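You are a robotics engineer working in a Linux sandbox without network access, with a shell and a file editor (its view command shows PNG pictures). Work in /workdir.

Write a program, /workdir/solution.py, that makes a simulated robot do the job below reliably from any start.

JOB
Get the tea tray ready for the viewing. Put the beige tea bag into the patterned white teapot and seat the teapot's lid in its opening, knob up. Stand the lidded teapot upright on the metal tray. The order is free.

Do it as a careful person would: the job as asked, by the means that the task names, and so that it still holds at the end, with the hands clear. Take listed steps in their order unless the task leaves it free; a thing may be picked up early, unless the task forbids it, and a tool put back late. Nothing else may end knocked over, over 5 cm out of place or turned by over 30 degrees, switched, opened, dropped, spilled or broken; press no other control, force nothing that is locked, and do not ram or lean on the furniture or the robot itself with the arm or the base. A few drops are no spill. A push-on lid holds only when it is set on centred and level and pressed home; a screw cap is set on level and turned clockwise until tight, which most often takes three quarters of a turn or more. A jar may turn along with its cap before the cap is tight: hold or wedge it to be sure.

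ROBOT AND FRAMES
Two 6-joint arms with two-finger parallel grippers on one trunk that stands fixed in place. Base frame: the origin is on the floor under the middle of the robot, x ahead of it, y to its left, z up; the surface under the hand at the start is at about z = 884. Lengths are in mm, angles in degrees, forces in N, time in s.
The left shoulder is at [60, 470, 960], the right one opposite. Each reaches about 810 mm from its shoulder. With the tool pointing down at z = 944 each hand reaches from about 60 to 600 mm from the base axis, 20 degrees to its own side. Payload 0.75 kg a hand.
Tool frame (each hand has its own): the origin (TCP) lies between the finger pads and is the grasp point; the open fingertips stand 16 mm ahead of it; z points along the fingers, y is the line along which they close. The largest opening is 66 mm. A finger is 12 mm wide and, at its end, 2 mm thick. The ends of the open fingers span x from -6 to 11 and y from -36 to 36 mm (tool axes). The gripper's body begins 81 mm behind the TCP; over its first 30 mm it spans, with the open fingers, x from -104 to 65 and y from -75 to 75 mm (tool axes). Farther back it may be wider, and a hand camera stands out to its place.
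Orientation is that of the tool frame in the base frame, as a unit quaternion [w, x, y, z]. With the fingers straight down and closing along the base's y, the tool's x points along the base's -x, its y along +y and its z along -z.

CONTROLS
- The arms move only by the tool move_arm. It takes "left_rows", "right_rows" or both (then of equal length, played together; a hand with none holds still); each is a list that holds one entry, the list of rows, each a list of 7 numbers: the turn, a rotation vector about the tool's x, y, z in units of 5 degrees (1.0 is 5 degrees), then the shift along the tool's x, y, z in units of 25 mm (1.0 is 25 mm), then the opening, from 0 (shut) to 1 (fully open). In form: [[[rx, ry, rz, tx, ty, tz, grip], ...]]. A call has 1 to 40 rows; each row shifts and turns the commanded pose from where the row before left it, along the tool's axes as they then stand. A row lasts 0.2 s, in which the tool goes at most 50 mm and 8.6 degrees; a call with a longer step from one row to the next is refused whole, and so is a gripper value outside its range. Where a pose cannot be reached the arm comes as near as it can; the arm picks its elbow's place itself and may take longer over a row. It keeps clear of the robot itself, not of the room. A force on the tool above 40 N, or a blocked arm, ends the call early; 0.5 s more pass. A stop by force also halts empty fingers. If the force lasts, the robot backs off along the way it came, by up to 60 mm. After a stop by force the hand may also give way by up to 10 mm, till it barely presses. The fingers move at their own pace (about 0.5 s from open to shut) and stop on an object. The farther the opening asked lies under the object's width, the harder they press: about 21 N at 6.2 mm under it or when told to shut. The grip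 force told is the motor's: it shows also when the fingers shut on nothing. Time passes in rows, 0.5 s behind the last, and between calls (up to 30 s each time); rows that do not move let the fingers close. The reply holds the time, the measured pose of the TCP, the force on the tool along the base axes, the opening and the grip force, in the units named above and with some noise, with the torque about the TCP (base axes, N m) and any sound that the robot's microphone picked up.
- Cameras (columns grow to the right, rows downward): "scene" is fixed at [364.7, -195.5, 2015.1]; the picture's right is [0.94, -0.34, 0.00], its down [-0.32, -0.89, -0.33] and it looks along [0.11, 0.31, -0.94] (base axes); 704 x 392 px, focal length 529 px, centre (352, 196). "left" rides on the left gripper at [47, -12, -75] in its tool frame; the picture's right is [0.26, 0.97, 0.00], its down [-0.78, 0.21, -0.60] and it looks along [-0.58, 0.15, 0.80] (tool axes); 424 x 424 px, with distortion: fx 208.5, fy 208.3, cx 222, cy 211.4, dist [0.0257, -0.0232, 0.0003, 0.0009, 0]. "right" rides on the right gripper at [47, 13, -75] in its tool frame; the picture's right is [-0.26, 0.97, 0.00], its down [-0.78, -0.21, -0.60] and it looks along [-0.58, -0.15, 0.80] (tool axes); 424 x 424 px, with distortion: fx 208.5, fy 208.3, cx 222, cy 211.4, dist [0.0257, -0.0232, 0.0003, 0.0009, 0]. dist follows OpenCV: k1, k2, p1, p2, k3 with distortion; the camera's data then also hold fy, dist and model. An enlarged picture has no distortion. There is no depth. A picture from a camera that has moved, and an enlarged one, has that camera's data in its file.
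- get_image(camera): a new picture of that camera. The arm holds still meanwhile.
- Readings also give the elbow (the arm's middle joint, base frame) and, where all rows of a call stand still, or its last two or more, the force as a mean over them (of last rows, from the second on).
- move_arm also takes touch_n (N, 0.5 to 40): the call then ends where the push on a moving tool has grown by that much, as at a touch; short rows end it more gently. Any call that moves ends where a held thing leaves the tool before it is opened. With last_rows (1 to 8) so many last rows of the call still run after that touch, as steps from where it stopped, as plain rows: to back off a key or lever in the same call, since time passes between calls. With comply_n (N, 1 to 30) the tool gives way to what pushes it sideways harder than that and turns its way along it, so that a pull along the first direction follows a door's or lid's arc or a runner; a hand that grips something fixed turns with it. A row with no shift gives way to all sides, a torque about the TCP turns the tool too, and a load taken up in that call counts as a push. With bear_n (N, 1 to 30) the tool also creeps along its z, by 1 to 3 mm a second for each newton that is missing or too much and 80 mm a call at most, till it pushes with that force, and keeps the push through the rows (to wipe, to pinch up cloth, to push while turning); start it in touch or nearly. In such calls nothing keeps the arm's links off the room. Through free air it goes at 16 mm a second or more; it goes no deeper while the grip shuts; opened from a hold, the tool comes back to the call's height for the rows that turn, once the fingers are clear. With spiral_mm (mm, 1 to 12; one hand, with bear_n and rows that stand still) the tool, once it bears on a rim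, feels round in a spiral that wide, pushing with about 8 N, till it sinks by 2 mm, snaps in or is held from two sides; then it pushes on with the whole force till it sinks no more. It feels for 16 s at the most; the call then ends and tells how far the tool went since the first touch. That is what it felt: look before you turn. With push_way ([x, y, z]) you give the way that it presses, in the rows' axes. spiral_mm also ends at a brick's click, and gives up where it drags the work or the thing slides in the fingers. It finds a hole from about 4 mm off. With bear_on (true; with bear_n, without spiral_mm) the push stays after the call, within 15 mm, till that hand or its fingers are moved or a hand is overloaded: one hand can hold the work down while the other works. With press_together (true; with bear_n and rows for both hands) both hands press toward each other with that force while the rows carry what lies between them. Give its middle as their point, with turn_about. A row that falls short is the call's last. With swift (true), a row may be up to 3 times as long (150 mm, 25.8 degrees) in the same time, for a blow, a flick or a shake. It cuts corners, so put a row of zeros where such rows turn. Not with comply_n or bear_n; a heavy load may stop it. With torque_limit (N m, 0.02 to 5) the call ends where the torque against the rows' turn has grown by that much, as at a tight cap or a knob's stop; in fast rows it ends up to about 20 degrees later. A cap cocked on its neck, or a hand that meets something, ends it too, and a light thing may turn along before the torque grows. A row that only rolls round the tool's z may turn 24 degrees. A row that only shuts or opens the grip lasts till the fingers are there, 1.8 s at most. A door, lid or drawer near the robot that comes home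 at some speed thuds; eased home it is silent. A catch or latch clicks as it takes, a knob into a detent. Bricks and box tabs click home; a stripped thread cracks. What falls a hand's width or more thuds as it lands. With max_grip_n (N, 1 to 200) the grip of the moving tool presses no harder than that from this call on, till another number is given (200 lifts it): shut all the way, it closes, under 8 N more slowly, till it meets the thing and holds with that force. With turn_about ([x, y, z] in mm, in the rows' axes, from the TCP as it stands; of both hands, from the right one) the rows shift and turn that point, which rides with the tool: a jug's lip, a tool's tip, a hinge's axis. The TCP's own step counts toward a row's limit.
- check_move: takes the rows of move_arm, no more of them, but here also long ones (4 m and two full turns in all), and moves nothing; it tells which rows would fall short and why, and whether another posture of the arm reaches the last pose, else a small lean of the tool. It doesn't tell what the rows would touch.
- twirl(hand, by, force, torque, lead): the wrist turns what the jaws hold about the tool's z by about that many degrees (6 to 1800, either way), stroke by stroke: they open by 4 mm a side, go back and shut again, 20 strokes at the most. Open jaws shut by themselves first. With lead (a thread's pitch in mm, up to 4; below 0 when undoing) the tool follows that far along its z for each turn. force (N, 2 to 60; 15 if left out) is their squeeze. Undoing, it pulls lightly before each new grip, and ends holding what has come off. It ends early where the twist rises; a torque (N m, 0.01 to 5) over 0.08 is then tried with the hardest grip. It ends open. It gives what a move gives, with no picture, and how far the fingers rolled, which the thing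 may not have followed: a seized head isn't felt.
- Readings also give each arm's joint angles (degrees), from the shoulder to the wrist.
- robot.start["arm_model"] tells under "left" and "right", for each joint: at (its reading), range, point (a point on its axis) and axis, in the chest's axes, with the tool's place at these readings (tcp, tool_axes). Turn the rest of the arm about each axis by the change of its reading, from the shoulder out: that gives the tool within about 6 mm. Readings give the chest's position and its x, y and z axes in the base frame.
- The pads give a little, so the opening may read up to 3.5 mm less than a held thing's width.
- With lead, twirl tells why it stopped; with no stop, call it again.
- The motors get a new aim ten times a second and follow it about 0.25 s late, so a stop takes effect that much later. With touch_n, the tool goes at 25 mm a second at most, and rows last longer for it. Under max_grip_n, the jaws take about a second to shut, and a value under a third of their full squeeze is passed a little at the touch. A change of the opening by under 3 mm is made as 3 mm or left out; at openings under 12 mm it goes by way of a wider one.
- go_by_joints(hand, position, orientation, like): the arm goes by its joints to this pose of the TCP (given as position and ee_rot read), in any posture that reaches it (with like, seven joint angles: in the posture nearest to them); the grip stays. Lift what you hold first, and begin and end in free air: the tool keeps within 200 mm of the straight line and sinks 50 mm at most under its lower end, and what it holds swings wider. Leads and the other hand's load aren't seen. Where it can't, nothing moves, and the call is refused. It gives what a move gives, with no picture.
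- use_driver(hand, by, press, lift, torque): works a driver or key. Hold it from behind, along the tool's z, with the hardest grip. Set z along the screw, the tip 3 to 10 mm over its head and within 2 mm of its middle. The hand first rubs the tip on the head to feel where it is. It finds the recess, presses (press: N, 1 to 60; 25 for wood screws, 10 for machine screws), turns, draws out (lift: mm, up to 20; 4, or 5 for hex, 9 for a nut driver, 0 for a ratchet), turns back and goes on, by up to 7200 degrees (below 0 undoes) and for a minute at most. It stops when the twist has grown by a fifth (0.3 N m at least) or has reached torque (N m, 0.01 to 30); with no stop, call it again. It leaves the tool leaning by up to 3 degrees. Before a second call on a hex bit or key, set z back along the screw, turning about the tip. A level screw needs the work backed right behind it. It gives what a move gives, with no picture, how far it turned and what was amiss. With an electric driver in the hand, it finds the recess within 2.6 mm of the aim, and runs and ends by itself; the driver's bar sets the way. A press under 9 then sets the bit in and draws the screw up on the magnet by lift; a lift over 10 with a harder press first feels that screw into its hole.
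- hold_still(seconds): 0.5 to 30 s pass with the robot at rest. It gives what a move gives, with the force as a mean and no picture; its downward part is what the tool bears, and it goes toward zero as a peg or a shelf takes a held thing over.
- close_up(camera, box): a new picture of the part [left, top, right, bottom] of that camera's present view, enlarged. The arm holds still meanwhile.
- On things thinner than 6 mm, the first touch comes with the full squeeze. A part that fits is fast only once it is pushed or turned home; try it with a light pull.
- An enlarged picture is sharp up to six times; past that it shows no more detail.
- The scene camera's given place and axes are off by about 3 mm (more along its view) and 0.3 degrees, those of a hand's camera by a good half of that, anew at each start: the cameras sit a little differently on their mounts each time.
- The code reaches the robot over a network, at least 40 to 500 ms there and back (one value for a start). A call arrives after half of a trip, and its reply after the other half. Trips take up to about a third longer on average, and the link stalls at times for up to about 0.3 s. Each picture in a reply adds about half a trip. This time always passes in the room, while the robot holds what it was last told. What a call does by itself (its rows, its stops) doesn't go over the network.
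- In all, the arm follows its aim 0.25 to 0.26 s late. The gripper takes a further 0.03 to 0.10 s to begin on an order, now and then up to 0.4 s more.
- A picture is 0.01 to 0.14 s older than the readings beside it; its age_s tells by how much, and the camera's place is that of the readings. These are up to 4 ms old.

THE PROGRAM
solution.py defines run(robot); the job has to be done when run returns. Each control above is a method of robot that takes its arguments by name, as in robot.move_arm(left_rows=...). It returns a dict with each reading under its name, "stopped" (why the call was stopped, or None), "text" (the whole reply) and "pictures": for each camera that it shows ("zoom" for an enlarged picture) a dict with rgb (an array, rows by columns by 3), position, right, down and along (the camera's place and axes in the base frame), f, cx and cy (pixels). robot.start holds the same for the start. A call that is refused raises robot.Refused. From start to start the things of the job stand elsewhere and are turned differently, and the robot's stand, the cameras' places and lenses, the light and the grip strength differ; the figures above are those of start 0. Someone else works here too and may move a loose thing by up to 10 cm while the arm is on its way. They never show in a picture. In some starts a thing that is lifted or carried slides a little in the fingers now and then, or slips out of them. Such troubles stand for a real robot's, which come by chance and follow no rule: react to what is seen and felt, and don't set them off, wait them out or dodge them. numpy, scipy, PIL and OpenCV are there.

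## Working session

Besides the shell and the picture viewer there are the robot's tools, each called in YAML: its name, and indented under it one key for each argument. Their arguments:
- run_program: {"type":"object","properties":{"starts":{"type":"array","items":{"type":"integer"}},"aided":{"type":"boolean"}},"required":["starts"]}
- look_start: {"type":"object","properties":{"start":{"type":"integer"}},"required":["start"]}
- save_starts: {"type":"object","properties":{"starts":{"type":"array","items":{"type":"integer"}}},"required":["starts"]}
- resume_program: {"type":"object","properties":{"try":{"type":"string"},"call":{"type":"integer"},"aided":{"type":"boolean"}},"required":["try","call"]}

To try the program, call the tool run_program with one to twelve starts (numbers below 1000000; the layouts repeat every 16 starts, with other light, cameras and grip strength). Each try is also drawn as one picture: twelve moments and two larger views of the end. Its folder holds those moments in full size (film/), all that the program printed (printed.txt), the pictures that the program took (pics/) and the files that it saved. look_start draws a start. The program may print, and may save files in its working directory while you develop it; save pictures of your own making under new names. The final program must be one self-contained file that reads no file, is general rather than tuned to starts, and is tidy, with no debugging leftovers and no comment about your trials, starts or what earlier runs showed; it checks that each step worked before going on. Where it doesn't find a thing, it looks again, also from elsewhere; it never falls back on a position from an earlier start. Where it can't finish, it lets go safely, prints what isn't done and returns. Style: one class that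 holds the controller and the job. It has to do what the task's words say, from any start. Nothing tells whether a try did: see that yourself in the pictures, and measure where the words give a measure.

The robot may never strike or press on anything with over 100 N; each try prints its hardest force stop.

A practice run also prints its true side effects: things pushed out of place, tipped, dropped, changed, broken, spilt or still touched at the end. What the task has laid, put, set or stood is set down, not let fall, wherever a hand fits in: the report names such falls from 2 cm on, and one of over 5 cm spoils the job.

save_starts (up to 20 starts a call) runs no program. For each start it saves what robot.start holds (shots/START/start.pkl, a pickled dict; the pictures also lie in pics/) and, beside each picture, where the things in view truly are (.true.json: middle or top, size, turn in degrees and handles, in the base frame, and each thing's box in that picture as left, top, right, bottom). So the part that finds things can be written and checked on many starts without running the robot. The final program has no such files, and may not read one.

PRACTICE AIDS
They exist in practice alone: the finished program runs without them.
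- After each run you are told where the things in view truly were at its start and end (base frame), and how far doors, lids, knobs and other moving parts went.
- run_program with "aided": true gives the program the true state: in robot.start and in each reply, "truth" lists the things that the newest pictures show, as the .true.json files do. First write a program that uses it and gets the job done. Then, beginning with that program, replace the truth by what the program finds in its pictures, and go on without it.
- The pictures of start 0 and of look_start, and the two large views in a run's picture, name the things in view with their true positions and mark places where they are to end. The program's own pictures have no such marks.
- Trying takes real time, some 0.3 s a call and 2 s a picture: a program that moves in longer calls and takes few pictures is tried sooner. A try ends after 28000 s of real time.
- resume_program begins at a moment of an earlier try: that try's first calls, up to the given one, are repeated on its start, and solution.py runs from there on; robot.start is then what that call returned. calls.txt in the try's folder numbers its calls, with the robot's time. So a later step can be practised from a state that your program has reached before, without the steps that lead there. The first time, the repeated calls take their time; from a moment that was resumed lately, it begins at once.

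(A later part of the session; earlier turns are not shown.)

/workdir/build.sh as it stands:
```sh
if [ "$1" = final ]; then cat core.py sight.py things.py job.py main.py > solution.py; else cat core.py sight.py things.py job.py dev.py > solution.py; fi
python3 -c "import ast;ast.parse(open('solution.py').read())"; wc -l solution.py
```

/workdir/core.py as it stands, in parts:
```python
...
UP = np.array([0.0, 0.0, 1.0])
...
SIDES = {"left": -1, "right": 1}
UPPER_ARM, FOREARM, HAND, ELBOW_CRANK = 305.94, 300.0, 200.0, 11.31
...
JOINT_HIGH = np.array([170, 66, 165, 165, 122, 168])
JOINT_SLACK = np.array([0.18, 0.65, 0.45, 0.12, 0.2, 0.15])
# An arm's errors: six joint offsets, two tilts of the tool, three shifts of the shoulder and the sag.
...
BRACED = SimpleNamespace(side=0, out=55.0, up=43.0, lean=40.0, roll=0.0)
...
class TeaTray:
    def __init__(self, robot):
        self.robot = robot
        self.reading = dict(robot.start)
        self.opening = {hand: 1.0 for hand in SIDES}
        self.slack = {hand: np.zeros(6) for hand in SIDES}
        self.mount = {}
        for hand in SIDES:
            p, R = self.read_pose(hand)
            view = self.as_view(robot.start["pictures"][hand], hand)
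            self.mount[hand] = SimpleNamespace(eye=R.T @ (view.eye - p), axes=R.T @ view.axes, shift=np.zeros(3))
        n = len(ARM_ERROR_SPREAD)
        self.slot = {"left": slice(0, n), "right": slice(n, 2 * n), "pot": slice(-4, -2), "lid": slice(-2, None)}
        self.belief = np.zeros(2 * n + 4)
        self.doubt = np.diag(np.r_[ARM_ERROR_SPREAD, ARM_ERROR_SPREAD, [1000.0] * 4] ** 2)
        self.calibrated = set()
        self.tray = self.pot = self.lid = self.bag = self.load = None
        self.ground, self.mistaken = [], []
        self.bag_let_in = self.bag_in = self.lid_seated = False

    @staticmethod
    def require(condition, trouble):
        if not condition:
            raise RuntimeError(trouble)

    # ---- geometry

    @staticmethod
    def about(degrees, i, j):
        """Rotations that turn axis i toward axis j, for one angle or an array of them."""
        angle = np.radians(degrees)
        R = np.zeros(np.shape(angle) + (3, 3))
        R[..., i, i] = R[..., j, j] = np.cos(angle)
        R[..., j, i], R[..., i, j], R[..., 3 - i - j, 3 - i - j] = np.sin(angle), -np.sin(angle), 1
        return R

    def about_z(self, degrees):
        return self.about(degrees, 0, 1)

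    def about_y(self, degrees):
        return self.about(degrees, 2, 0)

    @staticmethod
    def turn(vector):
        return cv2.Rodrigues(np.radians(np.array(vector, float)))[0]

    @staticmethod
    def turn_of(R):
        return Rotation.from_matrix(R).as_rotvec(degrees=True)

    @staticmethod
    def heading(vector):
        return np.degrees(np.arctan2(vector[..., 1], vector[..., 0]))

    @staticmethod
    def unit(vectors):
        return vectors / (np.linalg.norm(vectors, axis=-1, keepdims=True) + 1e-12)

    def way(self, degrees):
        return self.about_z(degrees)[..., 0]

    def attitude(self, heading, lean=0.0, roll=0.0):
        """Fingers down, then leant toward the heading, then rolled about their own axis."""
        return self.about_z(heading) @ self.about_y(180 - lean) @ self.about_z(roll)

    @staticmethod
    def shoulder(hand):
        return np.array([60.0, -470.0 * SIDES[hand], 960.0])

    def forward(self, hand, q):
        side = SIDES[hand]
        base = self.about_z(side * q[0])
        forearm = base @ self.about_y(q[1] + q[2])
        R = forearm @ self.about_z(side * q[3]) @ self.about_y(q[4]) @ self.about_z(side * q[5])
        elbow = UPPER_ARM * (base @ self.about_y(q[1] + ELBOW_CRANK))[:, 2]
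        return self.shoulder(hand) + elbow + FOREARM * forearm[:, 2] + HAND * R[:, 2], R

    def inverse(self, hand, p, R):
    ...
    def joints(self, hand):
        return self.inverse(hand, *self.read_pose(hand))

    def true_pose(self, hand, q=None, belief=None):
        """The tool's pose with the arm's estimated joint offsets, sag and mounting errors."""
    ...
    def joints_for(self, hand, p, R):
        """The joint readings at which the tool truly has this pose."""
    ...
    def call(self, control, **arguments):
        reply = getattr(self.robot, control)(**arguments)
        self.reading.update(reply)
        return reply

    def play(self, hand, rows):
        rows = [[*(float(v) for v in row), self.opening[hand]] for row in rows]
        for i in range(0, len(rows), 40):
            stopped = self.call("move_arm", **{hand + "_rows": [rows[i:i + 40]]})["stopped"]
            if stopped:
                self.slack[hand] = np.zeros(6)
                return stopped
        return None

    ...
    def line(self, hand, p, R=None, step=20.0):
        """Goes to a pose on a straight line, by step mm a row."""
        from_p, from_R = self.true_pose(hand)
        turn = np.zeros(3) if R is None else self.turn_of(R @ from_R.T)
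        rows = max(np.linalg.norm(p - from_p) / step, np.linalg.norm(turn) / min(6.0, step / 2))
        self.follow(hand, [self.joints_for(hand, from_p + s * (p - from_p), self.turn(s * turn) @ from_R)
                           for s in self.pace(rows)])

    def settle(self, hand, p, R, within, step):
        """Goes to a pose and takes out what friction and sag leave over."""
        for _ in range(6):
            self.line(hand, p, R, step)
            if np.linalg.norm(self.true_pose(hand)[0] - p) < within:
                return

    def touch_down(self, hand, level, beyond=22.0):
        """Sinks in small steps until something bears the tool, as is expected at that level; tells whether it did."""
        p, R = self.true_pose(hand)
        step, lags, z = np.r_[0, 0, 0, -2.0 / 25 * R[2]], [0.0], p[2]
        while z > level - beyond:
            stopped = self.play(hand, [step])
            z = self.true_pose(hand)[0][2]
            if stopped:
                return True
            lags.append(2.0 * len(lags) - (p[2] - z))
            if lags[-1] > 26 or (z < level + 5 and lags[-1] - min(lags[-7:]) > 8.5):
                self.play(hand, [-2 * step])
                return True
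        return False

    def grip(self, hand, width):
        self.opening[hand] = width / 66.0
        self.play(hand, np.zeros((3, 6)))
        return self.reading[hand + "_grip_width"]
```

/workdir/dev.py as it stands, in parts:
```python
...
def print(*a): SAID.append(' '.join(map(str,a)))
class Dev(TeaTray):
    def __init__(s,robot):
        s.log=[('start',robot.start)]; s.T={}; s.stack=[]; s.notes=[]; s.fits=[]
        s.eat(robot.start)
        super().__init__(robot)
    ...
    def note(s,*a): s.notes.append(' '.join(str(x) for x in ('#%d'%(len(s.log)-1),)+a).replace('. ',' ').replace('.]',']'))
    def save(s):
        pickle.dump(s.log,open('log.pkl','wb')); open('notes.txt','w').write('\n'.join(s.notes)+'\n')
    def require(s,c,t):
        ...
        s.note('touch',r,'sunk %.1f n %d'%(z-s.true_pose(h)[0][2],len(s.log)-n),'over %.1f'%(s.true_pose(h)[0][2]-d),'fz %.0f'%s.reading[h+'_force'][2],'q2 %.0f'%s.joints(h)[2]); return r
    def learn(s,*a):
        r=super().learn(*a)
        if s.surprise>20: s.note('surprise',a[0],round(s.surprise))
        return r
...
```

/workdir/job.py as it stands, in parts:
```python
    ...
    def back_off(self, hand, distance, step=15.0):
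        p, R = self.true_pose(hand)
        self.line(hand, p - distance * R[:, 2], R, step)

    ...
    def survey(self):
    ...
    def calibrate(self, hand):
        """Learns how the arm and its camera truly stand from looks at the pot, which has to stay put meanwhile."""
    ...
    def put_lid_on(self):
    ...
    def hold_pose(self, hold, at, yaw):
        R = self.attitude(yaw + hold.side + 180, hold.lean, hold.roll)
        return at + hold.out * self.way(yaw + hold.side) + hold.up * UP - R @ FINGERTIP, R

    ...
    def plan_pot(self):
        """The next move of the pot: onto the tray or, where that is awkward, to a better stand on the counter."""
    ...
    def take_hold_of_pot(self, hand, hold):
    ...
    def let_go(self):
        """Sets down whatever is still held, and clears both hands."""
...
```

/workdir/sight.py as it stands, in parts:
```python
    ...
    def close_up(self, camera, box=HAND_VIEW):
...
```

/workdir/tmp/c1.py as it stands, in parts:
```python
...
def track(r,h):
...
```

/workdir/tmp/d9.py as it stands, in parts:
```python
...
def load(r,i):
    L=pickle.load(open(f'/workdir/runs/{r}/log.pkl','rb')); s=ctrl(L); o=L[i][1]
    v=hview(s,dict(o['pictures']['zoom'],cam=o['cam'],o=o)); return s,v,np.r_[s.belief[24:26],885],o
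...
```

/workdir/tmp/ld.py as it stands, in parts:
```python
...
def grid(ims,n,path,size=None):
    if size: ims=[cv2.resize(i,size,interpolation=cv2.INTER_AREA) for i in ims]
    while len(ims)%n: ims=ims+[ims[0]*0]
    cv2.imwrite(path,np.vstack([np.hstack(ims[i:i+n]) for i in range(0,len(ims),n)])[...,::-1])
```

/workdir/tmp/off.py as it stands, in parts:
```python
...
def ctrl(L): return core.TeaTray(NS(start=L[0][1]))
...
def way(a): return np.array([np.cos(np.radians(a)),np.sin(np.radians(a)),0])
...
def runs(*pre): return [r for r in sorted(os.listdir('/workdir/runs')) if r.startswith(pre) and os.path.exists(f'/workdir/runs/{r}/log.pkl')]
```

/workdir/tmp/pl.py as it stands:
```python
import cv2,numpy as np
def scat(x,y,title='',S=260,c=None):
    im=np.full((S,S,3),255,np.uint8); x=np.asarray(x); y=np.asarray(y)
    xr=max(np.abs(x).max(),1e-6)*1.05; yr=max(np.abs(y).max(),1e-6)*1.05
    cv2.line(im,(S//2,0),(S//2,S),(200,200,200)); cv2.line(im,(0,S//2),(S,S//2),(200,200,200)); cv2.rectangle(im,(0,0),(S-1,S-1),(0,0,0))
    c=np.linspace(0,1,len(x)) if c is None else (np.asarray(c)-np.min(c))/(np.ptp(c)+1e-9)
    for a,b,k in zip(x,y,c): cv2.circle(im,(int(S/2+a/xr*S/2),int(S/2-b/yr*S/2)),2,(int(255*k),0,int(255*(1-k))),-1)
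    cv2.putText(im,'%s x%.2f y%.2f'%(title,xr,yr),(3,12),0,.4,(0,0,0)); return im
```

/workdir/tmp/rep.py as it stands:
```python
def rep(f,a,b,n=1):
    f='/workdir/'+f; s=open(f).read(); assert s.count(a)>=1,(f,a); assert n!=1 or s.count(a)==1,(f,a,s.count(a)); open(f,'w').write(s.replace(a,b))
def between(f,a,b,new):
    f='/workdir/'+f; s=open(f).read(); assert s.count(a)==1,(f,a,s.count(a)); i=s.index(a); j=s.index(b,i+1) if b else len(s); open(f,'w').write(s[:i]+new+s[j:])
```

View /workdir/tmp/v.png

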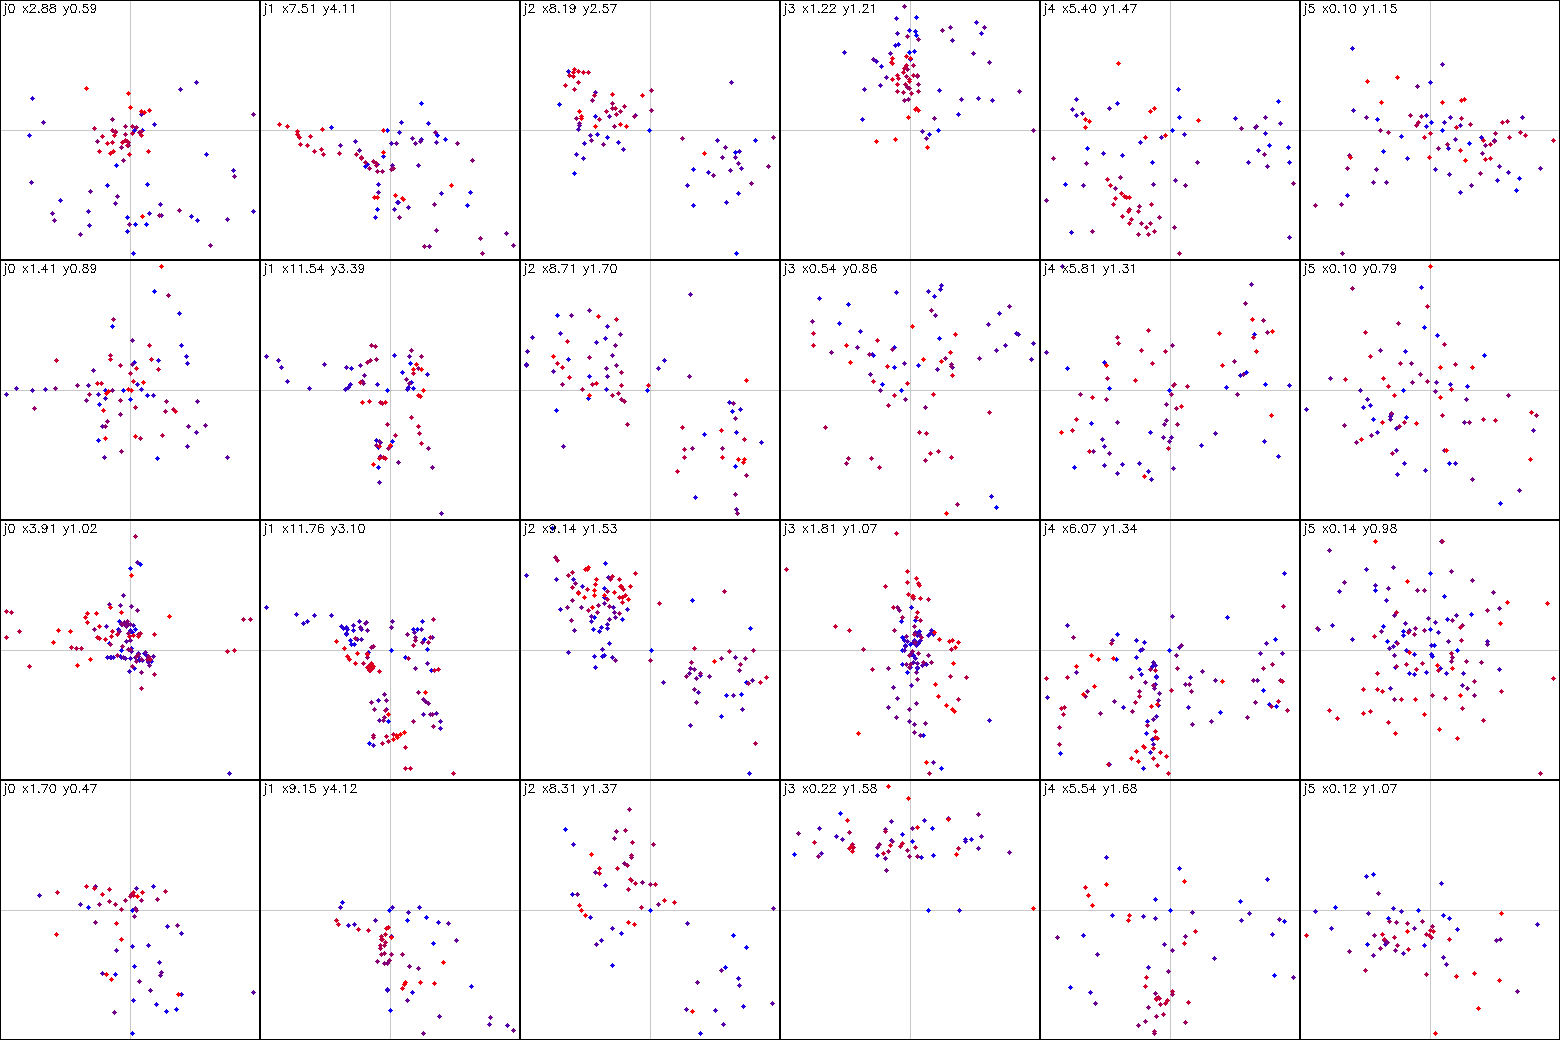

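```bash
cd /workdir/tmp; cat > c2.py <<'E'
from c1 import *
import sys
np.set_printoptions(precision=2,suppress=True,floatmode='fixed')
s,T=track(sys.argv[1],sys.argv[2]); h=sys.argv[2]
C=[s.inverse(h,t.p,t.R) for t in T]
for k in range(1,len(T)):
    t=T[k]
    if int(sys.argv[3])<=t.i<=int(sys.argv[4]):
        print(t.i,'n%2d'%t.n,'q %3.0f %3.0f'%(t.q[1],t.q[2]),' | '.join('%6.2f %6.2f %5.2f'%(C[k][j]-C[k-1][j],t.q[j]-T[k-1].q[j],C[k][j]-t.q[j]) for j in (0,1,2,4)))
E
python3 c2.py 020_start12 right 120 170
```

```text
122 n21 q  32  48  79.81  79.83 -0.03 |  50.91  49.86  0.21 | -39.88 -38.36 -1.25 | -39.66 -38.99 -0.37
123 n 3 q  32  60   0.15   0.24 -0.11 |  -3.59  -0.60 -2.78 |  14.18  11.78  1.15 | -10.80 -10.00 -1.17
126 n 3 q  31  69  -0.53  -0.25 -0.39 |   1.54  -0.14 -1.11 |   7.85   9.09 -0.08 |  -7.96  -8.84 -0.29
127 n 3 q  31  70   0.00   0.02 -0.41 |   0.00  -0.01 -1.09 |   0.00   0.16 -0.25 |   0.00  -0.14 -0.15
129 n 5 q  35  67  -1.47  -1.56 -0.32 |   4.99   3.66  0.23 |  -3.60  -2.41 -1.43 |  -2.55  -2.65 -0.04
130 n 2 q  37  66   0.43  -0.04  0.14 |   1.30   1.60 -0.07 |  -0.25  -0.84 -0.84 |   0.48   0.30  0.14
131 n 1 q  37  67   0.09   0.21  0.02 |  -1.62   0.03 -1.72 |   1.54   0.96 -0.26 |  -0.65  -0.25 -0.26
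132 n 1 q  37  67  -0.49  -0.08 -0.38 |  -0.34  -0.05 -2.01 |  -1.24  -0.39 -1.10 |   0.14  -0.07 -0.05
133 n 1 q  37  67  -0.03  -0.04 -0.37 |  -0.29  -0.02 -2.28 |   0.48  -0.07 -0.56 |   0.36  -0.04  0.35
134 n 1 q  36  67   0.09  -0.10 -0.18 |  -0.27  -0.27 -2.29 |   0.60   0.53 -0.49 |   0.12   0.31  0.16
135 n 4 q  37  63  -0.64  -0.39 -0.44 |   2.83   0.84 -0.30 |  -4.07  -4.14 -0.42 |   0.48   0.87 -0.23
136 n 3 q  37  63   0.00  -0.06 -0.37 |   0.00   0.13 -0.43 |   0.00  -0.21 -0.21 |   0.00   0.14 -0.37
137 n 3 q  37  63   0.00  -0.03 -0.34 |   0.00  -0.07 -0.36 |   0.00   0.18 -0.39 |   0.00  -0.29 -0.08
138 n 5 q  31  68   2.79   2.23  0.22 |  -8.30  -6.15 -2.51 |   5.68   5.27  0.02 |   3.17   2.85  0.24
139 n 3 q  31  69   0.00   0.03  0.19 |   0.00  -0.07 -2.44 |   0.00   0.12 -0.10 |   0.00   0.05  0.18
140 n 5 q  31  48  -0.10   0.33 -0.24 |   1.49  -0.57 -0.39 | -21.09 -20.42 -0.77 |  17.32  17.43  0.07
141 n21 q -17  87 -79.11 -79.42  0.07 | -48.29 -47.54 -1.14 |  40.03  38.52  0.74 |  39.62  39.45  0.25
144 n21 q  33  48  79.23  79.26  0.03 |  49.72  49.69 -1.11 | -38.77 -38.96  0.93 | -39.75 -38.29 -1.22
145 n 3 q  33  59  -0.89  -0.45 -0.41 |  -0.84   0.03 -1.99 |  10.79  11.64  0.08 | -10.09 -10.68 -0.63
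148 n 3 q  33  65  -0.19  -0.21 -0.39 |   1.60   0.10 -0.49 |   5.54   5.36  0.27 |  -6.90  -6.92 -0.62
149 n 3 q  33  65   0.00  -0.05 -0.33 |   0.00   0.15 -0.63 |   0.00  -0.01  0.28 |   0.00  -0.04 -0.58
151 n 7 q  38  63  -1.42  -1.38 -0.38 |   5.55   5.18 -0.26 |  -2.39  -1.32 -0.79 |  -3.31  -3.48 -0.41
152 n 1 q  39  63  -0.10  -0.20 -0.28 |   0.32   0.41 -0.35 |  -0.09  -0.33 -0.55 |   0.52   0.08  0.03
153 n 3 q  40  60  -0.56  -0.36 -0.48 |   1.50   1.56 -0.42 |  -2.60  -2.49 -0.66 |   0.77   0.66  0.14
154 n 3 q  40  60   0.00  -0.06 -0.41 |   0.00   0.02 -0.44 |   0.00  -0.12 -0.54 |   0.00   0.10  0.04
155 n 8 q  40  54  -0.21  -0.32 -0.30 |  -2.75   0.08 -3.27 |  -6.37  -6.56 -0.34 |   6.67   7.08 -0.37
156 n 3 q  39  54   0.55   0.17  0.07 |  -1.56  -1.15 -3.68 |   1.13   0.65  0.13 |  -0.84  -0.42 -0.79
157 n 2 q  39  54   0.01   0.15 -0.07 |  -0.42  -0.46 -3.64 |  -1.30  -0.28 -0.90 |  -0.04  -0.20 -0.63
158 n14 q  26  76  -5.96  -5.82 -0.21 | -12.46 -12.91 -3.19 |  22.27  21.58 -0.21 | -10.36 -10.61 -0.38
159 n14 q   8 102  -6.11  -5.79 -0.53 | -16.98 -17.81 -2.36 |  26.05  26.13 -0.28 | -10.47 -10.19 -0.66
160 n14 q   8 101 -18.86 -18.95 -0.43 |   2.79   0.51 -0.08 |  -1.74  -0.96 -1.06 |  -6.16  -6.84  0.02
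161 n14 q  24  79  -8.82  -9.12 -0.14 |  15.49  15.83 -0.42 | -21.96 -22.31 -0.72 |   6.28   6.58 -0.28
162 n14 q  41  50   0.94   0.85 -0.05 |  16.07  16.60 -0.95 | -27.68 -28.24 -0.16 |  11.20  11.52 -0.61
163 n 1 q  41  51  -0.66  -0.35 -0.37 |  -1.92  -0.11 -2.76 |   1.80   1.06  0.58 |  -0.97  -0.43 -1.15
164 n 2 q  41  51   0.42   0.01  0.05 |  -0.55   0.11 -3.42 |  -1.01  -0.26 -0.17 |  -0.16  -0.20 -1.10
165 n 2 q  41  51   0.06   0.19 -0.08 |  -0.61  -0.11 -3.92 |   0.57   0.03  0.38 |   0.47  -0.10 -0.53
166 n 1 q  40  52  -0.50  -0.19 -0.39 |  -0.49  -0.73 -3.67 |   0.32   0.47  0.22 |   0.19  -0.02 -0.32
169 n 8 q  40  56   0.47   0.09 -0.01 |   2.16  -0.19 -1.32 |   3.93   4.08  0.07 |  -5.04  -4.49 -0.87
170 n 1 q  40  56  -0.00  -0.03  0.02 |   0.04  -0.03 -1.25 |   0.32   0.13  0.26 |  -0.35  -0.23 -0.99
```

```bash
cd /workdir/tmp; cat > c3.py <<'E'
from c1 import *
D=[]
for r in runs('015','016','017','018','019','020'):
  for h in SIDES:
    s,T=track(r,h)
    if len(T)<15: continue
    C=[s.inverse(h,t.p,t.R) for t in T]
    for k in range(1,len(T)):
        t=T[k]; p,R=s.forward(h,t.q); u=s.way(SIDES[h]*t.q[0])
        pot=5<t.w<9 and p[2]>950 and np.degrees(np.arccos(-R[2,2]))>36
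        D.append(dict(run=r+h[0],i=t.i,n=t.n,q=t.q,dq=t.q-T[k-1].q,dc=C[k]-C[k-1],D=C[k]-t.q,s=[np.sin(np.radians(t.q[1]+11.31)),np.sin(np.radians(t.q[1]+t.q[2])),R[:,2]@u],pot=pot,z=p[2],w=t.w,tag=t.tag,cmd=(t.p,t.R)))
pickle.dump(D,open('slack.pkl','wb')); print(len(D))
E
python3 c3.py; cat > c4.py <<'E'
from off import *
from pl import scat
np.set_printoptions(precision=2,suppress=True)
D=pickle.load(open('slack.pkl','rb')); R=sorted({d['run'] for d in D}); ims=[]
for j in range(6):
    S=[d for d in D if .4<abs(d['dq'][j])<15 and d['n']<=8 and d['dq'][j]*d['dc'][j]>0 and not d['pot'] and d['z']>925]
    sg=np.array([np.sign(d['dq'][j]) for d in S]); s=np.array([d['s'] for d in S]); y=np.array([d['D'][j] for d in S])
    off=np.array([[d['run']==r for r in R] for d in S],float)
    X=np.c_[sg,sg[:,None]*s,s,off]; w=np.ones(len(y))
    for _ in range(10):
        c=np.linalg.lstsq(X*w[:,None],y*w,rcond=None)[0]; e=y-X@c; w=1/np.sqrt(1+(e/.2)**2)
    print(j,len(S),'half',c[:4],'sag',c[4:7],'res mad %.2f std %.2f'%(1.48*np.median(abs(e)),e.std()),'offs %.2f+-%.2f'%(c[7:].mean(),c[7:].std()))
    hb=[]
    for r in R:
        m=np.array([d['run']==r for d in S])
        if m.sum()>12: hb.append(np.median(e[m]*sg[m]))
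    print('   per-run half dev',np.round(hb,2))
    ims.append(scat([d['dq'][j]/d['n'] for d in S],e,'j%d res vs speed'%j))
    ims.append(scat(s[:,0] if j<2 else s[:,1],y-off@c[7:],'D vs s',c=sg))
grid(ims[::2]+ims[1::2],6,'v.png')
E
python3 c4.py
```

```text
7458
0 1009 half [-0.03  0.05  0.13  0.02] sag [ 0.13 -0.52 -0.05] res mad 0.14 std 0.21 offs 0.42+-0.23
   per-run half dev [-0.06  0.1  -0.01  0.02  0.01  0.03 -0.05 -0.    0.01  0.01  0.03  0.02  0.02  0.01 -0.01 -0.01  0.    0.   -0.02  0.03 -0.09  0.01 -0.04 -0.   -0.06  0.01
 -0.05]
1 1760 half [0.62 0.63 0.18 0.05] sag [-1.06 -0.89 -0.24] res mad 0.23 std 0.45 offs 0.67+-0.46
   per-run half dev [ 0.   -0.05  0.01  0.12 -0.16 -0.04  0.11 -0.01 -0.02 -0.16  0.07  0.09 -0.06  0.07 -0.03  0.06 -0.01 -0.06 -0.01  0.02 -0.01 -0.02  0.12 -0.01 -0.01 -0.07
 -0.08 -0.02  0.08  0.06 -0.03 -0.04 -0.05  0.02  0.17  0.11 -0.13 -0.05 -0.02  0.11 -0.16  0.01 -0.04  0.04 -0.06  0.07 -0.01  0.06]
2 2876 half [-0.3  -0.09  0.87  0.03] sag [ 0.29  0.58 -0.03] res mad 0.35 std 0.63 offs -0.72+-0.45
   per-run half dev [-0.04 -0.   -0.12 -0.02 -0.06  0.13 -0.05  0.04 -0.    0.13  0.   -0.29  0.09 -0.1   0.06 -0.03  0.02  0.02 -0.02 -0.07 -0.   -0.03 -0.04  0.01  0.02  0.02
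 -0.09 -0.04 -0.01 -0.06 -0.34  0.07  0.08  0.16  0.01 -0.08 -0.04  0.02 -0.03  0.2   0.22  0.01  0.03  0.05  0.09 -0.02  0.04  0.01 -0.07 -0.16  0.02  0.19
  0.06]
3 1325 half [-1.06  0.2   1.08 -0.08] sag [0.29 0.2  0.34] res mad 0.23 std 0.37 offs -0.13+-0.33
   per-run half dev [-0.04 -0.    0.15 -0.02  0.07 -0.03  0.   -0.22  0.02  0.04 -0.05 -0.01 -0.01 -0.05 -0.01  0.01 -0.05  0.   -0.01 -0.02  0.1  -0.02  0.03  0.25 -0.03 -0.07
  0.    0.28 -0.   -0.07 -0.07  0.01]
4 2926 half [0.09 0.06 0.18 0.  ] sag [-0.28  0.48 -0.31] res mad 0.31 std 0.53 offs -0.43+-0.56
   per-run half dev [-0.02  0.07  0.    0.01  0.07  0.07  0.04 -0.05  0.01  0.07 -0.14 -0.01 -0.07  0.02 -0.02  0.02  0.06 -0.07 -0.01 -0.01  0.02 -0.12 -0.02  0.03  0.02  0.01
  0.02  0.05  0.01 -0.15 -0.06  0.    0.19  0.02  0.09 -0.09  0.03  0.05 -0.07  0.26  0.01  0.06  0.22  0.11  0.02  0.04  0.04  0.07 -0.16  0.02  0.06 -0.01]
5 1593 half [-1.24  0.2   1.29 -0.09] sag [ 0.01 -0.51 -0.16] res mad 0.27 std 0.44 offs 0.46+-0.23
   per-run half dev [-0.03  0.02 -0.05 -0.03 -0.01 -0.07 -0.07 -0.06 -0.03  0.1  -0.06 -0.05 -0.    0.03  0.04  0.03  0.06 -0.07  0.09 -0.27 -0.02  0.2  -0.    0.07  0.1   0.02
  0.09  0.06 -0.09 -0.05 -0.04  0.04 -0.02 -0.09  0.02]
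```

View /workdir/tmp/v.png

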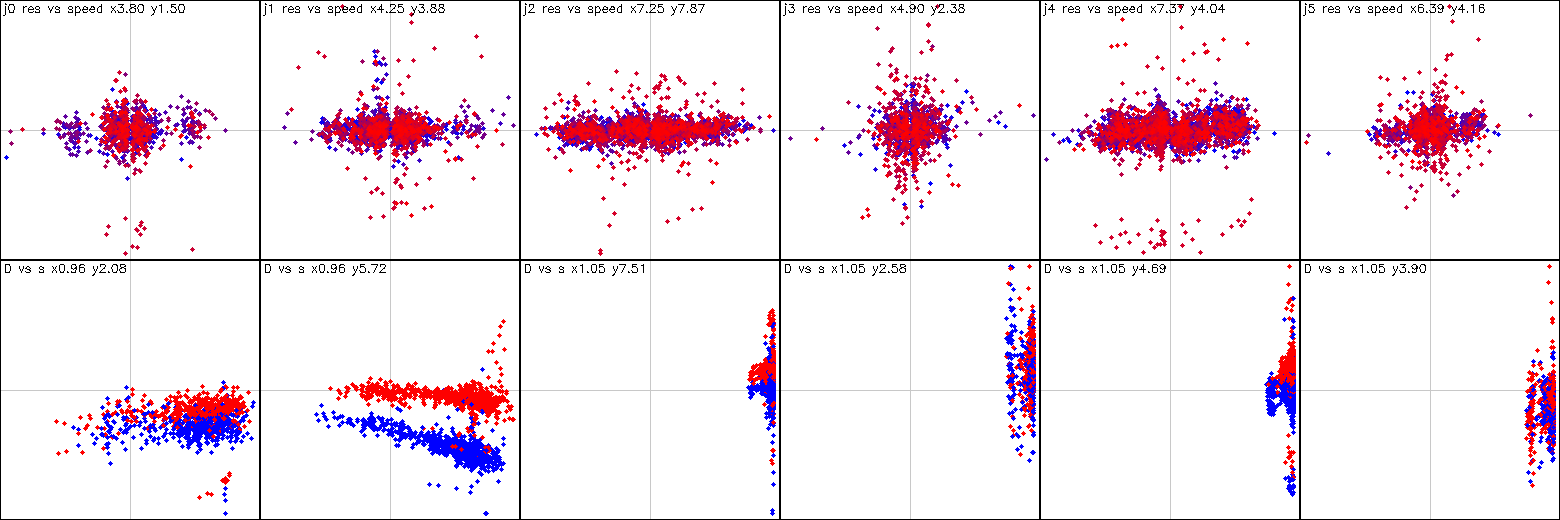

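```bash
cd /workdir/tmp; cp ../core.py core_old.py; cat > c5.py <<'E'
from off import *
np.set_printoptions(precision=2,suppress=True)
D=pickle.load(open('slack.pkl','rb')); R=sorted({d['run'] for d in D})
for j in range(6):
    S=[d for d in D if .4<abs(d['dq'][j])<25 and d['n']<=16 and d['dq'][j]*d['dc'][j]>0 and d['z']>925 and d['q'][2]>38]
    sg=np.array([np.sign(d['dq'][j]) for d in S]); s=np.array([d['s'] for d in S]); y=np.array([d['D'][j] for d in S]); pot=np.array([d['pot'] for d in S],float)
    off=np.array([[d['run']==r for r in R] for d in S],float)
    X=np.c_[sg,sg*s[:,0]*(j==1),sg*pot,s[:,0]*(j==1),s[:,1]*(j==1),pot,off]; w=np.ones(len(y))
    for _ in range(10):
        c=np.linalg.lstsq(X*w[:,None],y*w,rcond=None)[0]; e=y-X@c; w=1/np.sqrt(1+(e/.2)**2)
    print(j,len(S),int(pot.sum()),'half 1,s1,pot',c[:3],'sag s1,s2,pot',c[3:6],'res mad %.2f'%(1.48*np.median(abs(e))),'off %.2f'%np.median(c[6:]))
L=pickle.load(open('/workdir/runs/020_start12/log.pkl','rb')); o=L[122][1]; print(o['right_ee_rot'],o['right_position'],o['right_joint angles'],ctrl(L).inverse('right',np.array(o['right_position']),Rotation.from_quat(np.roll(o['right_ee_rot'],-1)).as_matrix()))
E
python3 c5.py
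```

```text
0 1174 48 half 1,s1,pot [ 0.13 -0.   -0.03] sag s1,s2,pot [ 0.    0.   -0.03] res mad 0.14 off -0.06
1 2043 103 half 1,s1,pot [0.8  0.64 0.07] sag s1,s2,pot [-1.05 -1.19 -0.6 ] res mad 0.23 off 0.83
2 3447 185 half 1,s1,pot [0.52 0.   0.05] sag s1,s2,pot [ 0.   -0.   -0.05] res mad 0.37 off -0.01
3 1713 128 half 1,s1,pot [ 0.08 -0.   -0.01] sag s1,s2,pot [0.  0.  0.2] res mad 0.24 off 0.17
4 3529 200 half 1,s1,pot [ 0.3   0.   -0.01] sag s1,s2,pot [ 0.   -0.   -0.25] res mad 0.32 off -0.15
5 1905 154 half 1,s1,pot [0.12 0.   0.  ] sag s1,s2,pot [ 0.  0. -0.] res mad 0.28 off -0.07
[0.318, -0.271, 0.906, 0.068] [274.3, 84.6, 1072.5] [77.9, 32.3, 0.0, 48.3, -28.9, 74.4, 46.2] [ 77.88  32.22  48.49 -28.89  74.35  46.25]
```

```bash
cd /workdir/tmp; python3 - <<'E'
from rep import *
rep('core.py','JOINT_SLACK = np.array([0.18, 0.65, 0.45, 0.12, 0.2, 0.15])','JOINT_SLACK = np.array([0.14, 0.74, 0.48, 0.1, 0.26, 0.12])')
rep('core.py','''        self.slack = {hand: np.zeros(6) for hand in SIDES}
''','''        self.aim = {hand: self.joints(hand) for hand in SIDES}
''')
between('core.py','    def play(self, hand, rows):','    @staticmethod\n    def pace','''    @staticmethod
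    def give(q):
        """How far each joint's command has to lead it against gravity, and how much farther either way against friction."""
        upper, lower = np.sin(np.radians([q[1] + ELBOW_CRANK, q[1] + q[2]]))
        shoulder = np.eye(6)[1]
        return (0.8 - 1.05 * upper - 1.2 * lower) * shoulder, JOINT_SLACK + 0.62 * abs(upper) * shoulder

    def play(self, hand, rows):
        rows = [[*(float(v) for v in row), self.opening[hand]] for row in rows]
        for i in range(0, len(rows), 40):
            stopped = self.call("move_arm", **{hand + "_rows": [rows[i:i + 40]]})["stopped"]
            if stopped:
                self.aim[hand] = self.joints(hand)
                return stopped
        return None

    def lead(self, hand, path):
        """Runs through joint readings, leading each joint by what gravity and friction take up; tells any stop."""
        last, rows = self.joints(hand), []
        slack = self.aim[hand] - last - self.give(last)[0]
        p, R = self.forward(hand, self.aim[hand])
        for q in path:
            sag, most = self.give(q)
            slack, last = np.clip(slack + 12 * (q - last), -most, most), q
            self.aim[hand] = q + sag + slack
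            next_p, next_R = self.forward(hand, self.aim[hand])
            turn = self.turn_of(R.T @ next_R)
            parts = math.ceil(max(np.linalg.norm(turn) / 8.4, np.linalg.norm(next_p - p) / 48, 1e-6))
            for _ in range(parts):
                rows.append(np.r_[turn / 5, R.T @ (next_p - p) / 25] / parts)
                R = R @ self.turn(turn / parts)
            p = next_p
        return self.play(hand, rows)

    def follow(self, hand, path):
        """Follows a path; friction in a stretched arm can trip the force stop, so there it goes on after one."""
        for _ in range(5):
            stopped = self.lead(hand, path)
            q = self.joints(hand)
            sag, most = self.give(q)
            self.aim[hand] = np.clip(self.aim[hand], q + sag - most, q + sag + most)
            if not stopped or "force" not in stopped or q[2] > 60:
                break
            path = path[np.abs(np.array(path) - q).max(axis=1).argmin():]
        self.require(not stopped, f"the {hand} arm was stopped: {stopped}")

''')
between('core.py','    def touch_down(','    def grip(','''    def touch_down(self, hand, level, beyond=22.0):
        """Sinks in small steps until something bears the tool, as is expected at that level; tells whether it did."""
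        p, R = self.true_pose(hand)
        lags, z = [], p[2]
        while z > level - beyond:
            p = p - 2 * UP
            if self.lead(hand, [self.joints_for(hand, p, R)]):
                return True
            z = self.true_pose(hand)[0][2]
            lags.append(z - p[2])
            if lags[-1] > 18 or (z < level + 6 and lags[-1] - min(lags[-7:]) > 8):
                self.lead(hand, [self.joints_for(hand, p + 4 * UP, R)])
                return True
        return False

''')
E
cd ..; sed -n '/def __init__/,/def require/p' core.py; sh build.sh
```

```text
    def __init__(self, robot):
        self.robot = robot
        self.reading = dict(robot.start)
        self.opening = {hand: 1.0 for hand in SIDES}
        self.aim = {hand: self.joints(hand) for hand in SIDES}
        self.mount = {}
        for hand in SIDES:
            p, R = self.read_pose(hand)
            view = self.as_view(robot.start["pictures"][hand], hand)
            self.mount[hand] = SimpleNamespace(eye=R.T @ (view.eye - p), axes=R.T @ view.axes, shift=np.zeros(3))
        n = len(ARM_ERROR_SPREAD)
        self.slot = {"left": slice(0, n), "right": slice(n, 2 * n), "pot": slice(-4, -2), "lid": slice(-2, None)}
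        self.belief = np.zeros(2 * n + 4)
        self.doubt = np.diag(np.r_[ARM_ERROR_SPREAD, ARM_ERROR_SPREAD, [1000.0] * 4] ** 2)
        self.calibrated = set()
        self.tray = self.pot = self.lid = self.bag = self.load = None
        self.ground, self.mistaken = [], []
        self.bag_let_in = self.bag_in = self.lid_seated = False

    @staticmethod
    def require(condition, trouble):
1368 solution.py
```

```bash
cd /workdir/tmp; python3 - <<'E'
from rep import *
rep('core.py','''        last, rows = self.joints(hand), []
        slack = self.aim[hand] - last - self.give(last)[0]
        p, R = self.forward(hand, self.aim[hand])
''','''        last, aim, rows = self.joints(hand), self.aim[hand], []
        slack = aim - last - self.give(last)[0]
        p, R = self.forward(hand, aim)
''')
rep('core.py','''            self.aim[hand] = q + sag + slack
            next_p, next_R = self.forward(hand, self.aim[hand])
''','''            aim = q + sag + slack
            next_p, next_R = self.forward(hand, aim)
''')
rep('core.py','''        return self.play(hand, rows)

    def follow''','''        stopped = self.play(hand, rows)
        if not stopped:
            self.aim[hand] = aim
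        return stopped

    def follow''')
rep('dev.py','''    def learn(s,*a):''','''    def line(s,h,p,*a,**k):
        super().line(h,p,*a,**k); s.errs.append(('/'.join(s.stack[-1:]),s.true_pose(h)[0]-p,s.joints(h)[2]))
    def learn(s,*a):''')
rep('dev.py',"s.fits=[]","s.fits=[]; s.errs=[]")
rep('dev.py',"pickle.dump(s.log,open('log.pkl','wb'));","pickle.dump(s.log,open('log.pkl','wb')); pickle.dump(s.errs,open('errs.pkl','wb'));")
E
cd ..; cat > exp2.py <<'E'

class Exp(Dev):
    def work(s):
        s.bag_in=True
        s.let_go(); s.survey()
        for h in SIDES:
            if np.linalg.norm(s.pot.at-s.shoulder(h))<760: 
                try: s.calibrate(h)
                except RuntimeError: s.calibrate(h)
        for _ in range(3):
            try:
                if not s.lid_seated: s.put_lid_on()
            except RuntimeError as e: print('Trouble',e)
            s.let_go(); s.survey()
        h=s.plan_pot().hand; home=s.pot.at.copy()
        for lean,out,up in [(40,55,43),(50,55,43),(50,55,38),(50,55,48),(50,61,43),(50,49,43),(50,55,33),(57,55,43)]:
            hold=SimpleNamespace(**{**vars(BRACED),'out':out,'up':up,'lean':lean})
            try:
                s.let_go(); s.survey(); c0=np.array(s.T['teapot']['centre']); s.take_hold_of_pot(h,hold); w0=s.reading[h+'_grip_width']
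                s.stack.append('shut'); s.close_up(h,[0,0,424,424]); s.stack.pop(); c1=np.array(s.T['teapot']['centre']); t0=s.T['teapot']['tilt']
                p,R=s.hold_pose(hold,s.pot.at,s.pot.yaw); e=s.true_pose(h)[0]-p; s.settle(h,p+46*UP,R,3,8); w1=s.reading[h+'_grip_width']
                s.stack.append('up'); s.close_up(h,[0,0,424,424]); s.stack.pop(); t1=s.T['teapot']['tilt']; z1=s.T['teapot']['centre'][2]-932
                for k in (1,-1,1,0): s.line(h,*s.hold_pose(hold,home+46*UP+40*abs(k)*s.way(s.pot.yaw+40*k),s.pot.yaw+15*k),20)
                s.close_up(h,[0,0,424,424])
                s.note('EXP',lean,out,up,'w',w0,w1,s.reading[h+'_grip_width'],'pushed %.0f t%d'%((c0-c1)@s.way(s.pot.yaw),t0),'tilt',t1,s.T['teapot']['tilt'],'rose',z1,'err',e)
                p,R=s.hold_pose(hold,home,s.pot.yaw)
                s.line(h,p+14*UP,R,5); s.touch_down(h,p[2]); s.grip(h,36); s.load=None; s.back_off(h,60,12); s.grip(h,66)
            except RuntimeError as e: print('Trouble',e)
        print('End')
Dev=Exp
E
cat core.py sight.py things.py job.py dev.py exp2.py > solution.py
```

```text
(no output)
```

run_program:
  starts: [0,6,12,14]
  aided: true

```text
start 0: the program ran to its end; ended at 289 s after 203 calls; force stops 0; side effects: none; picture: runs/021_start0/film.png
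truly, at the start (base frame, mm): tea bag middle [450.0, -20.0, 890.0]; teapot middle [440.0, 143.0, 932.0], turned 51.0 degrees; teapot lid middle [464.0, 381.0, 901.0], turned -86.0 degrees; tea tray top [707.0, 120.0, 889.0], turned 90.0 degrees
truly, at the end (base frame, mm): tea bag middle [450.0, -20.0, 890.0]; teapot middle [495.0, 180.0, 932.0], turned 53.0 degrees; teapot lid middle [485.0, 332.0, 901.0], turned -105.0 degrees; tea tray top [707.0, 120.0, 889.0], turned 90.0 degrees
truly, parts that move: top island drawer slides from 0 (shut) to 424 (open) mm: 0 at the start, 0 to 0 on the way, 0 at the end; middle island drawer slides from 0 (shut) to 424 (open) mm: 0 at the start, 0 to 0 on the way, 0 at the end
CRASH ^^^^^^^^^^^^^^^^^
  File "solution.py", line 1320, in require
    TeaTray.require(c,t)
    ~~~~~~~~~~~~~~~^^^^^
  File "solution.py", line 80, in require
    raise RuntimeError(trouble)
RuntimeError: there is no way to bring the teapot onto the tray

Trouble  3 troubles

start 6: the program ran to its end; ended at 588 s after 454 calls; force stops 0; side effects: none; picture: runs/021_start6/film.png
truly, at the start (base frame, mm): tea bag middle [400.0, -120.0, 890.0]; teapot middle [334.0, 170.0, 932.0], turned -106.0 degrees; teapot lid middle [383.0, 465.0, 901.0], turned 120.0 degrees; tea tray top [673.0, 122.0, 889.0], turned 98.0 degrees
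truly, at the end (base frame, mm): tea bag middle [400.0, -120.0, 890.0]; teapot middle [350.0, 135.0, 932.0], turned -101.0 degrees; teapot lid middle [352.0, 134.0, 988.0], turned 79.0 degrees; tea tray top [673.0, 122.0, 889.0], turned 98.0 degrees; tea tray middle [673.0, 122.0, 893.0], turned 98.0 degrees; top island drawer middle [486.0, 350.0, 743.0], slid to 0.0 (shut 0.0, open 424.0)
truly, parts that move: top island drawer slides from 0 (shut) to 424 (open) mm: 0 at the start, 0 to 0 on the way, 0 at the end; middle island drawer slides from 0 (shut) to 424 (open) mm: 0 at the start, 0 to 0 on the way, 0 at the end
End 0 troubles

start 12: the program ran to its end; ended at 639 s after 462 calls; force stops 1, the hardest at 40 N; side effects: none; picture: runs/021_start12/film.png
truly, at the start (base frame, mm): tea bag middle [400.0, -70.0, 890.0]; teapot middle [346.0, 139.0, 932.0], turned -146.0 degrees; teapot lid middle [341.0, 441.0, 901.0], turned -13.0 degrees; tea tray top [648.0, 58.0, 889.0], turned -109.0 degrees; teacup middle [614.0, 210.0, 920.0], turned -108.0 degrees; teacup middle [555.0, 45.0, 920.0], turned -109.0 degrees
truly, at the end (base frame, mm): tea bag middle [400.0, -70.0, 890.0]; teapot middle [355.0, 141.0, 932.0], turned -150.0 degrees; teapot lid middle [354.0, 140.0, 988.0], turned -82.0 degrees; tea tray top [648.0, 58.0, 889.0], turned -109.0 degrees; teacup middle [555.0, 45.0, 920.0], turned -109.0 degrees; teacup middle [614.0, 210.0, 920.0], turned -108.0 degrees; tea tray middle [648.0, 58.0, 893.0], turned -109.0 degrees
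truly, parts that move: top island drawer slides from 0 (shut) to 424 (open) mm: 0 at the start, 0 to 0 on the way, 0 at the end
End 1 troubles

start 14: the program ran to its end; ended at 774 s after 543 calls; force stops 0; side effects: none; picture: runs/021_start14/film.png
truly, at the start (base frame, mm): tea bag middle [400.0, -20.0, 890.0]; teapot middle [351.0, 148.0, 932.0], turned 117.0 degrees; teapot lid middle [342.0, 452.0, 901.0], turned 125.0 degrees; tea tray top [653.0, 140.0, 889.0], turned 119.0 degrees
truly, at the end (base frame, mm): tea bag middle [400.0, -20.0, 890.0]; teapot middle [361.0, 142.0, 932.0], turned 119.0 degrees; teapot lid middle [358.0, 145.0, 988.0], turned 79.0 degrees; tea tray top [653.0, 140.0, 889.0], turned 119.0 degrees; top island drawer middle [486.0, 450.0, 743.0], slid to 0.0 (shut 0.0, open 424.0); tea tray middle [653.0, 140.0, 893.0], turned 119.0 degrees; teacup middle [708.0, 219.0, 920.0], turned 119.0 degrees
truly, parts that move: top island drawer slides from 0 (shut) to 424 (open) mm: 0 at the start, 0 to 0 on the way, 0 at the end; middle island drawer slides from 0 (shut) to 424 (open) mm: 0 at the start, 0 to 0 on the way, 0 at the end; dishwasher program dial turns from 0 (shut) to 240 (open) degrees: 0 at the start, 0 to 0 on the way, 0 at the end; tap lever turns from 0 (shut) to 50 (open) degrees: 0 at the start, 0 to 0 on the way, 0 at the end
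End 2 troubles
```

```bash
cd /workdir; grep -h -E "EXP|touch|!!|STOP" runs/021_*/notes.txt | cut -c1-130; cat > tmp/e1.py <<'E'
import pickle,glob,sys,numpy as np
E=sum((pickle.load(open(f,'rb')) for p in sys.argv[1:] for f in glob.glob(f'/workdir/runs/{p}_*/errs.pkl')),[])
for k in sorted({e[0] for e in E}):
    a=np.array([e[1] for e in E if e[0]==k]); n=np.linalg.norm(a,axis=1)
    print('%-20s n %4d mean z %5.1f  |e| p50 %.1f p90 %.1f max %.1f'%(k,len(a),a[:,2].mean(),*np.percentile(n,[50,90,100])))
E
python3 tmp/e1.py 021
```

```text
#25 !! the teapot was moved
#67 !! the teapot is not where it was seen
#85 touch True sunk 20.0 n 15 over -1.0 fz 8 q2 110
#121 !! the teapot is not where it was seen
#139 touch True sunk 21.0 n 15 over -0.9 fz 9 q2 110
#176 !! the teapot is not where it was seen
#196 touch True sunk 23.5 n 17 over -1.1 fz 7 q2 110
#203 !! there is no way to bring the teapot onto the tray
#39 !! the lid is not where it was seen
#118    STOP row 3 (right hand): the force on the tool passed its limit at 40 q2 [89, 50]
#121 EXP 40 55 43 w 7.4 7.4 6.9 pushed 7 t0 tilt 0 4 rose 47.0 err [-2.1  0.9  0.6]
#136 touch True sunk 14.5 n 14 over -1.3 fz 8 q2 66
#168 EXP 50 55 43 w 7.2 7.0 7.2 pushed 9 t0 tilt 2 10 rose 44.0 err [-0.8  1.3  0.7]
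#188 touch True sunk 20.4 n 19 over -2.8 fz 10 q2 76
#219 EXP 50 55 38 w 6.6 6.6 6.7 pushed 5 t0 tilt 1 3 rose 44.0 err [-0.4  0.2 -0.3]
#233 touch True sunk 13.5 n 13 over -2.4 fz 4 q2 75
#265 EXP 50 55 48 w 7.8 7.8 9.3 pushed 6 t0 tilt 1 35 rose 46.0 err [-1.6 -0.6  0.5]
#273 touch True sunk 10.5 n 7 over -1.7 fz -6 q2 73
#304 EXP 50 61 43 w 6.9 6.9 6.9 pushed 2 t1 tilt 1 1 rose 46.0 err [-1.2 -0.4  0.1]
#317 touch True sunk 14.3 n 12 over 0.3 fz 3 q2 77
#350 EXP 50 49 43 w 7.0 7.0 7.0 pushed 18 t1 tilt 1 1 rose 47.0 err [-0.4  1.6  1 ]
#362 touch True sunk 14.8 n 11 over 0.2 fz -0 q2 72
#394 EXP 50 55 33 w 7.4 7.2 7.7 pushed 7 t1 tilt 3 25 rose 40.0 err [-0.6  1  -0.1]
#408 touch True sunk 16.2 n 13 over 1.5 fz 8 q2 74
#442 EXP 57 55 43 w 7.0 7.0 7.4 pushed 7 t0 tilt 1 6 rose 44.0 err [-1.7  2.1 -0 ]
#459 touch True sunk 15.4 n 16 over -2.0 fz 10 q2 77
#108 EXP 40 55 43 w 7.2 7.2 7.2 pushed 7 t0 tilt 1 0 rose 47.0 err [ 0.6 -1.4  0.6]
#122 touch True sunk 15.3 n 13 over -0.2 fz -2 q2 135
#153 EXP 50 55 43 w 6.8 6.8 6.8 pushed 7 t0 tilt 1 0 rose 46.0 err [ 0.2 -0.3 -0.4]
#169 touch True sunk 20.0 n 15 over -4.2 fz 4 q2 142
#200 EXP 50 55 38 w 6.5 6.5 6.5 pushed 6 t0 tilt 2 2 rose 44.0 err [ 0.6 -0.7 -0.7]
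#215 touch True sunk 18.6 n 14 over -1.4 fz 3 q2 143
#286 !! the teapot is not to be seen
#350 !! the teapot is not to be seen
#429 EXP 50 49 43 w 6.8 6.8 6.8 pushed 11 t0 tilt 2 2 rose 43.0 err [0.5 0  1 ]
#443 touch True sunk 16.7 n 13 over -1.6 fz 4 q2 139
#474 EXP 50 55 33 w 7.9 7.9 7.6 pushed 5 t0 tilt 3 3 rose 43.0 err [ 0.5 -0.4 -0.2]
#492 touch True sunk 19.2 n 17 over -3.5 fz 7 q2 142
#525 EXP 57 55 43 w 6.8 6.8 6.8 pushed 7 t0 tilt 0 1 rose 46.0 err [ 0.7 -0.5 -0.2]
#540 touch True sunk 18.1 n 14 over -3.7 fz 3 q2 147
#24 !! the teapot was moved
#130 EXP 40 55 43 w 8.1 8.1 8.1 pushed 11 t0 tilt 2 1 rose 44.0 err [ 0.5 -1.8  3.7]
#139 touch True sunk 8.6 n 8 over 4.4 fz -2 q2 82
#172 EXP 50 55 43 w 7.4 7.4 7.8 pushed 11 t0 tilt 1 1 rose 46.0 err [1.1 0.5 1.8]
#183 touch True sunk 10.9 n 10 over 2.7 fz -0 q2 92
#216 EXP 50 55 38 w 6.8 6.8 7.1 pushed 11 t0 tilt 1 0 rose 44.0 err [0.4 0.6 2.1]
#229 touch True sunk 13.5 n 12 over 2.2 fz 2 q2 93
#261 EXP 50 55 48 w 9.0 9.0 9.0 pushed 10 t0 tilt 1 1 rose 43.0 err [0.1 0.8 3.7]
#273 touch True sunk 12.3 n 11 over 3.5 fz 4 q2 92
#305 EXP 50 61 43 w 7.8 7.4 7.8 pushed 5 t0 tilt 1 1 rose 43.0 err [-1.3  0.8  2.5]
#317 touch True sunk 13.4 n 11 over 0.7 fz 3 q2 94
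#349 EXP 50 49 43 w 7.8 7.4 7.8 pushed 16 t0 tilt 1 1 rose 42.0 err [ 0.2 -0.4  2.6]
#360 touch True sunk 10.8 n 10 over 1.7 fz 3 q2 90
#392 EXP 50 55 33 w 7.1 7.1 7.1 pushed 9 t0 tilt 1 2 rose 42.0 err [-0.4  0.8  1.7]
#402 touch True sunk 10.8 n 9 over -1.6 fz 7 q2 91
#434 EXP 57 55 43 w 7.4 7.4 7.4 pushed 10 t0 tilt 1 1 rose 42.0 err [-2.2  1.5  3.2]
#451 touch True sunk 19.2 n 16 over 0.8 fz 3 q2 97
                     n  292 mean z  -0.2  |e| p50 2.8 p90 7.6 max 18.1
calibrate            n   39 mean z  -0.5  |e| p50 1.7 p90 4.1 max 9.3
lay_down_load        n    3 mean z   2.5  |e| p50 2.1 p90 4.4 max 5.0
lid_sits_level       n   12 mean z   0.4  |e| p50 1.5 p90 3.0 max 3.8
pick_up_lid          n   50 mean z  -1.4  |e| p50 1.8 p90 3.8 max 5.0
survey               n    6 mean z  -0.6  |e| p50 2.4 p90 4.4 max 5.2
take_hold_of_pot     n  149 mean z  -1.8  |e| p50 2.7 p90 4.9 max 9.1
```

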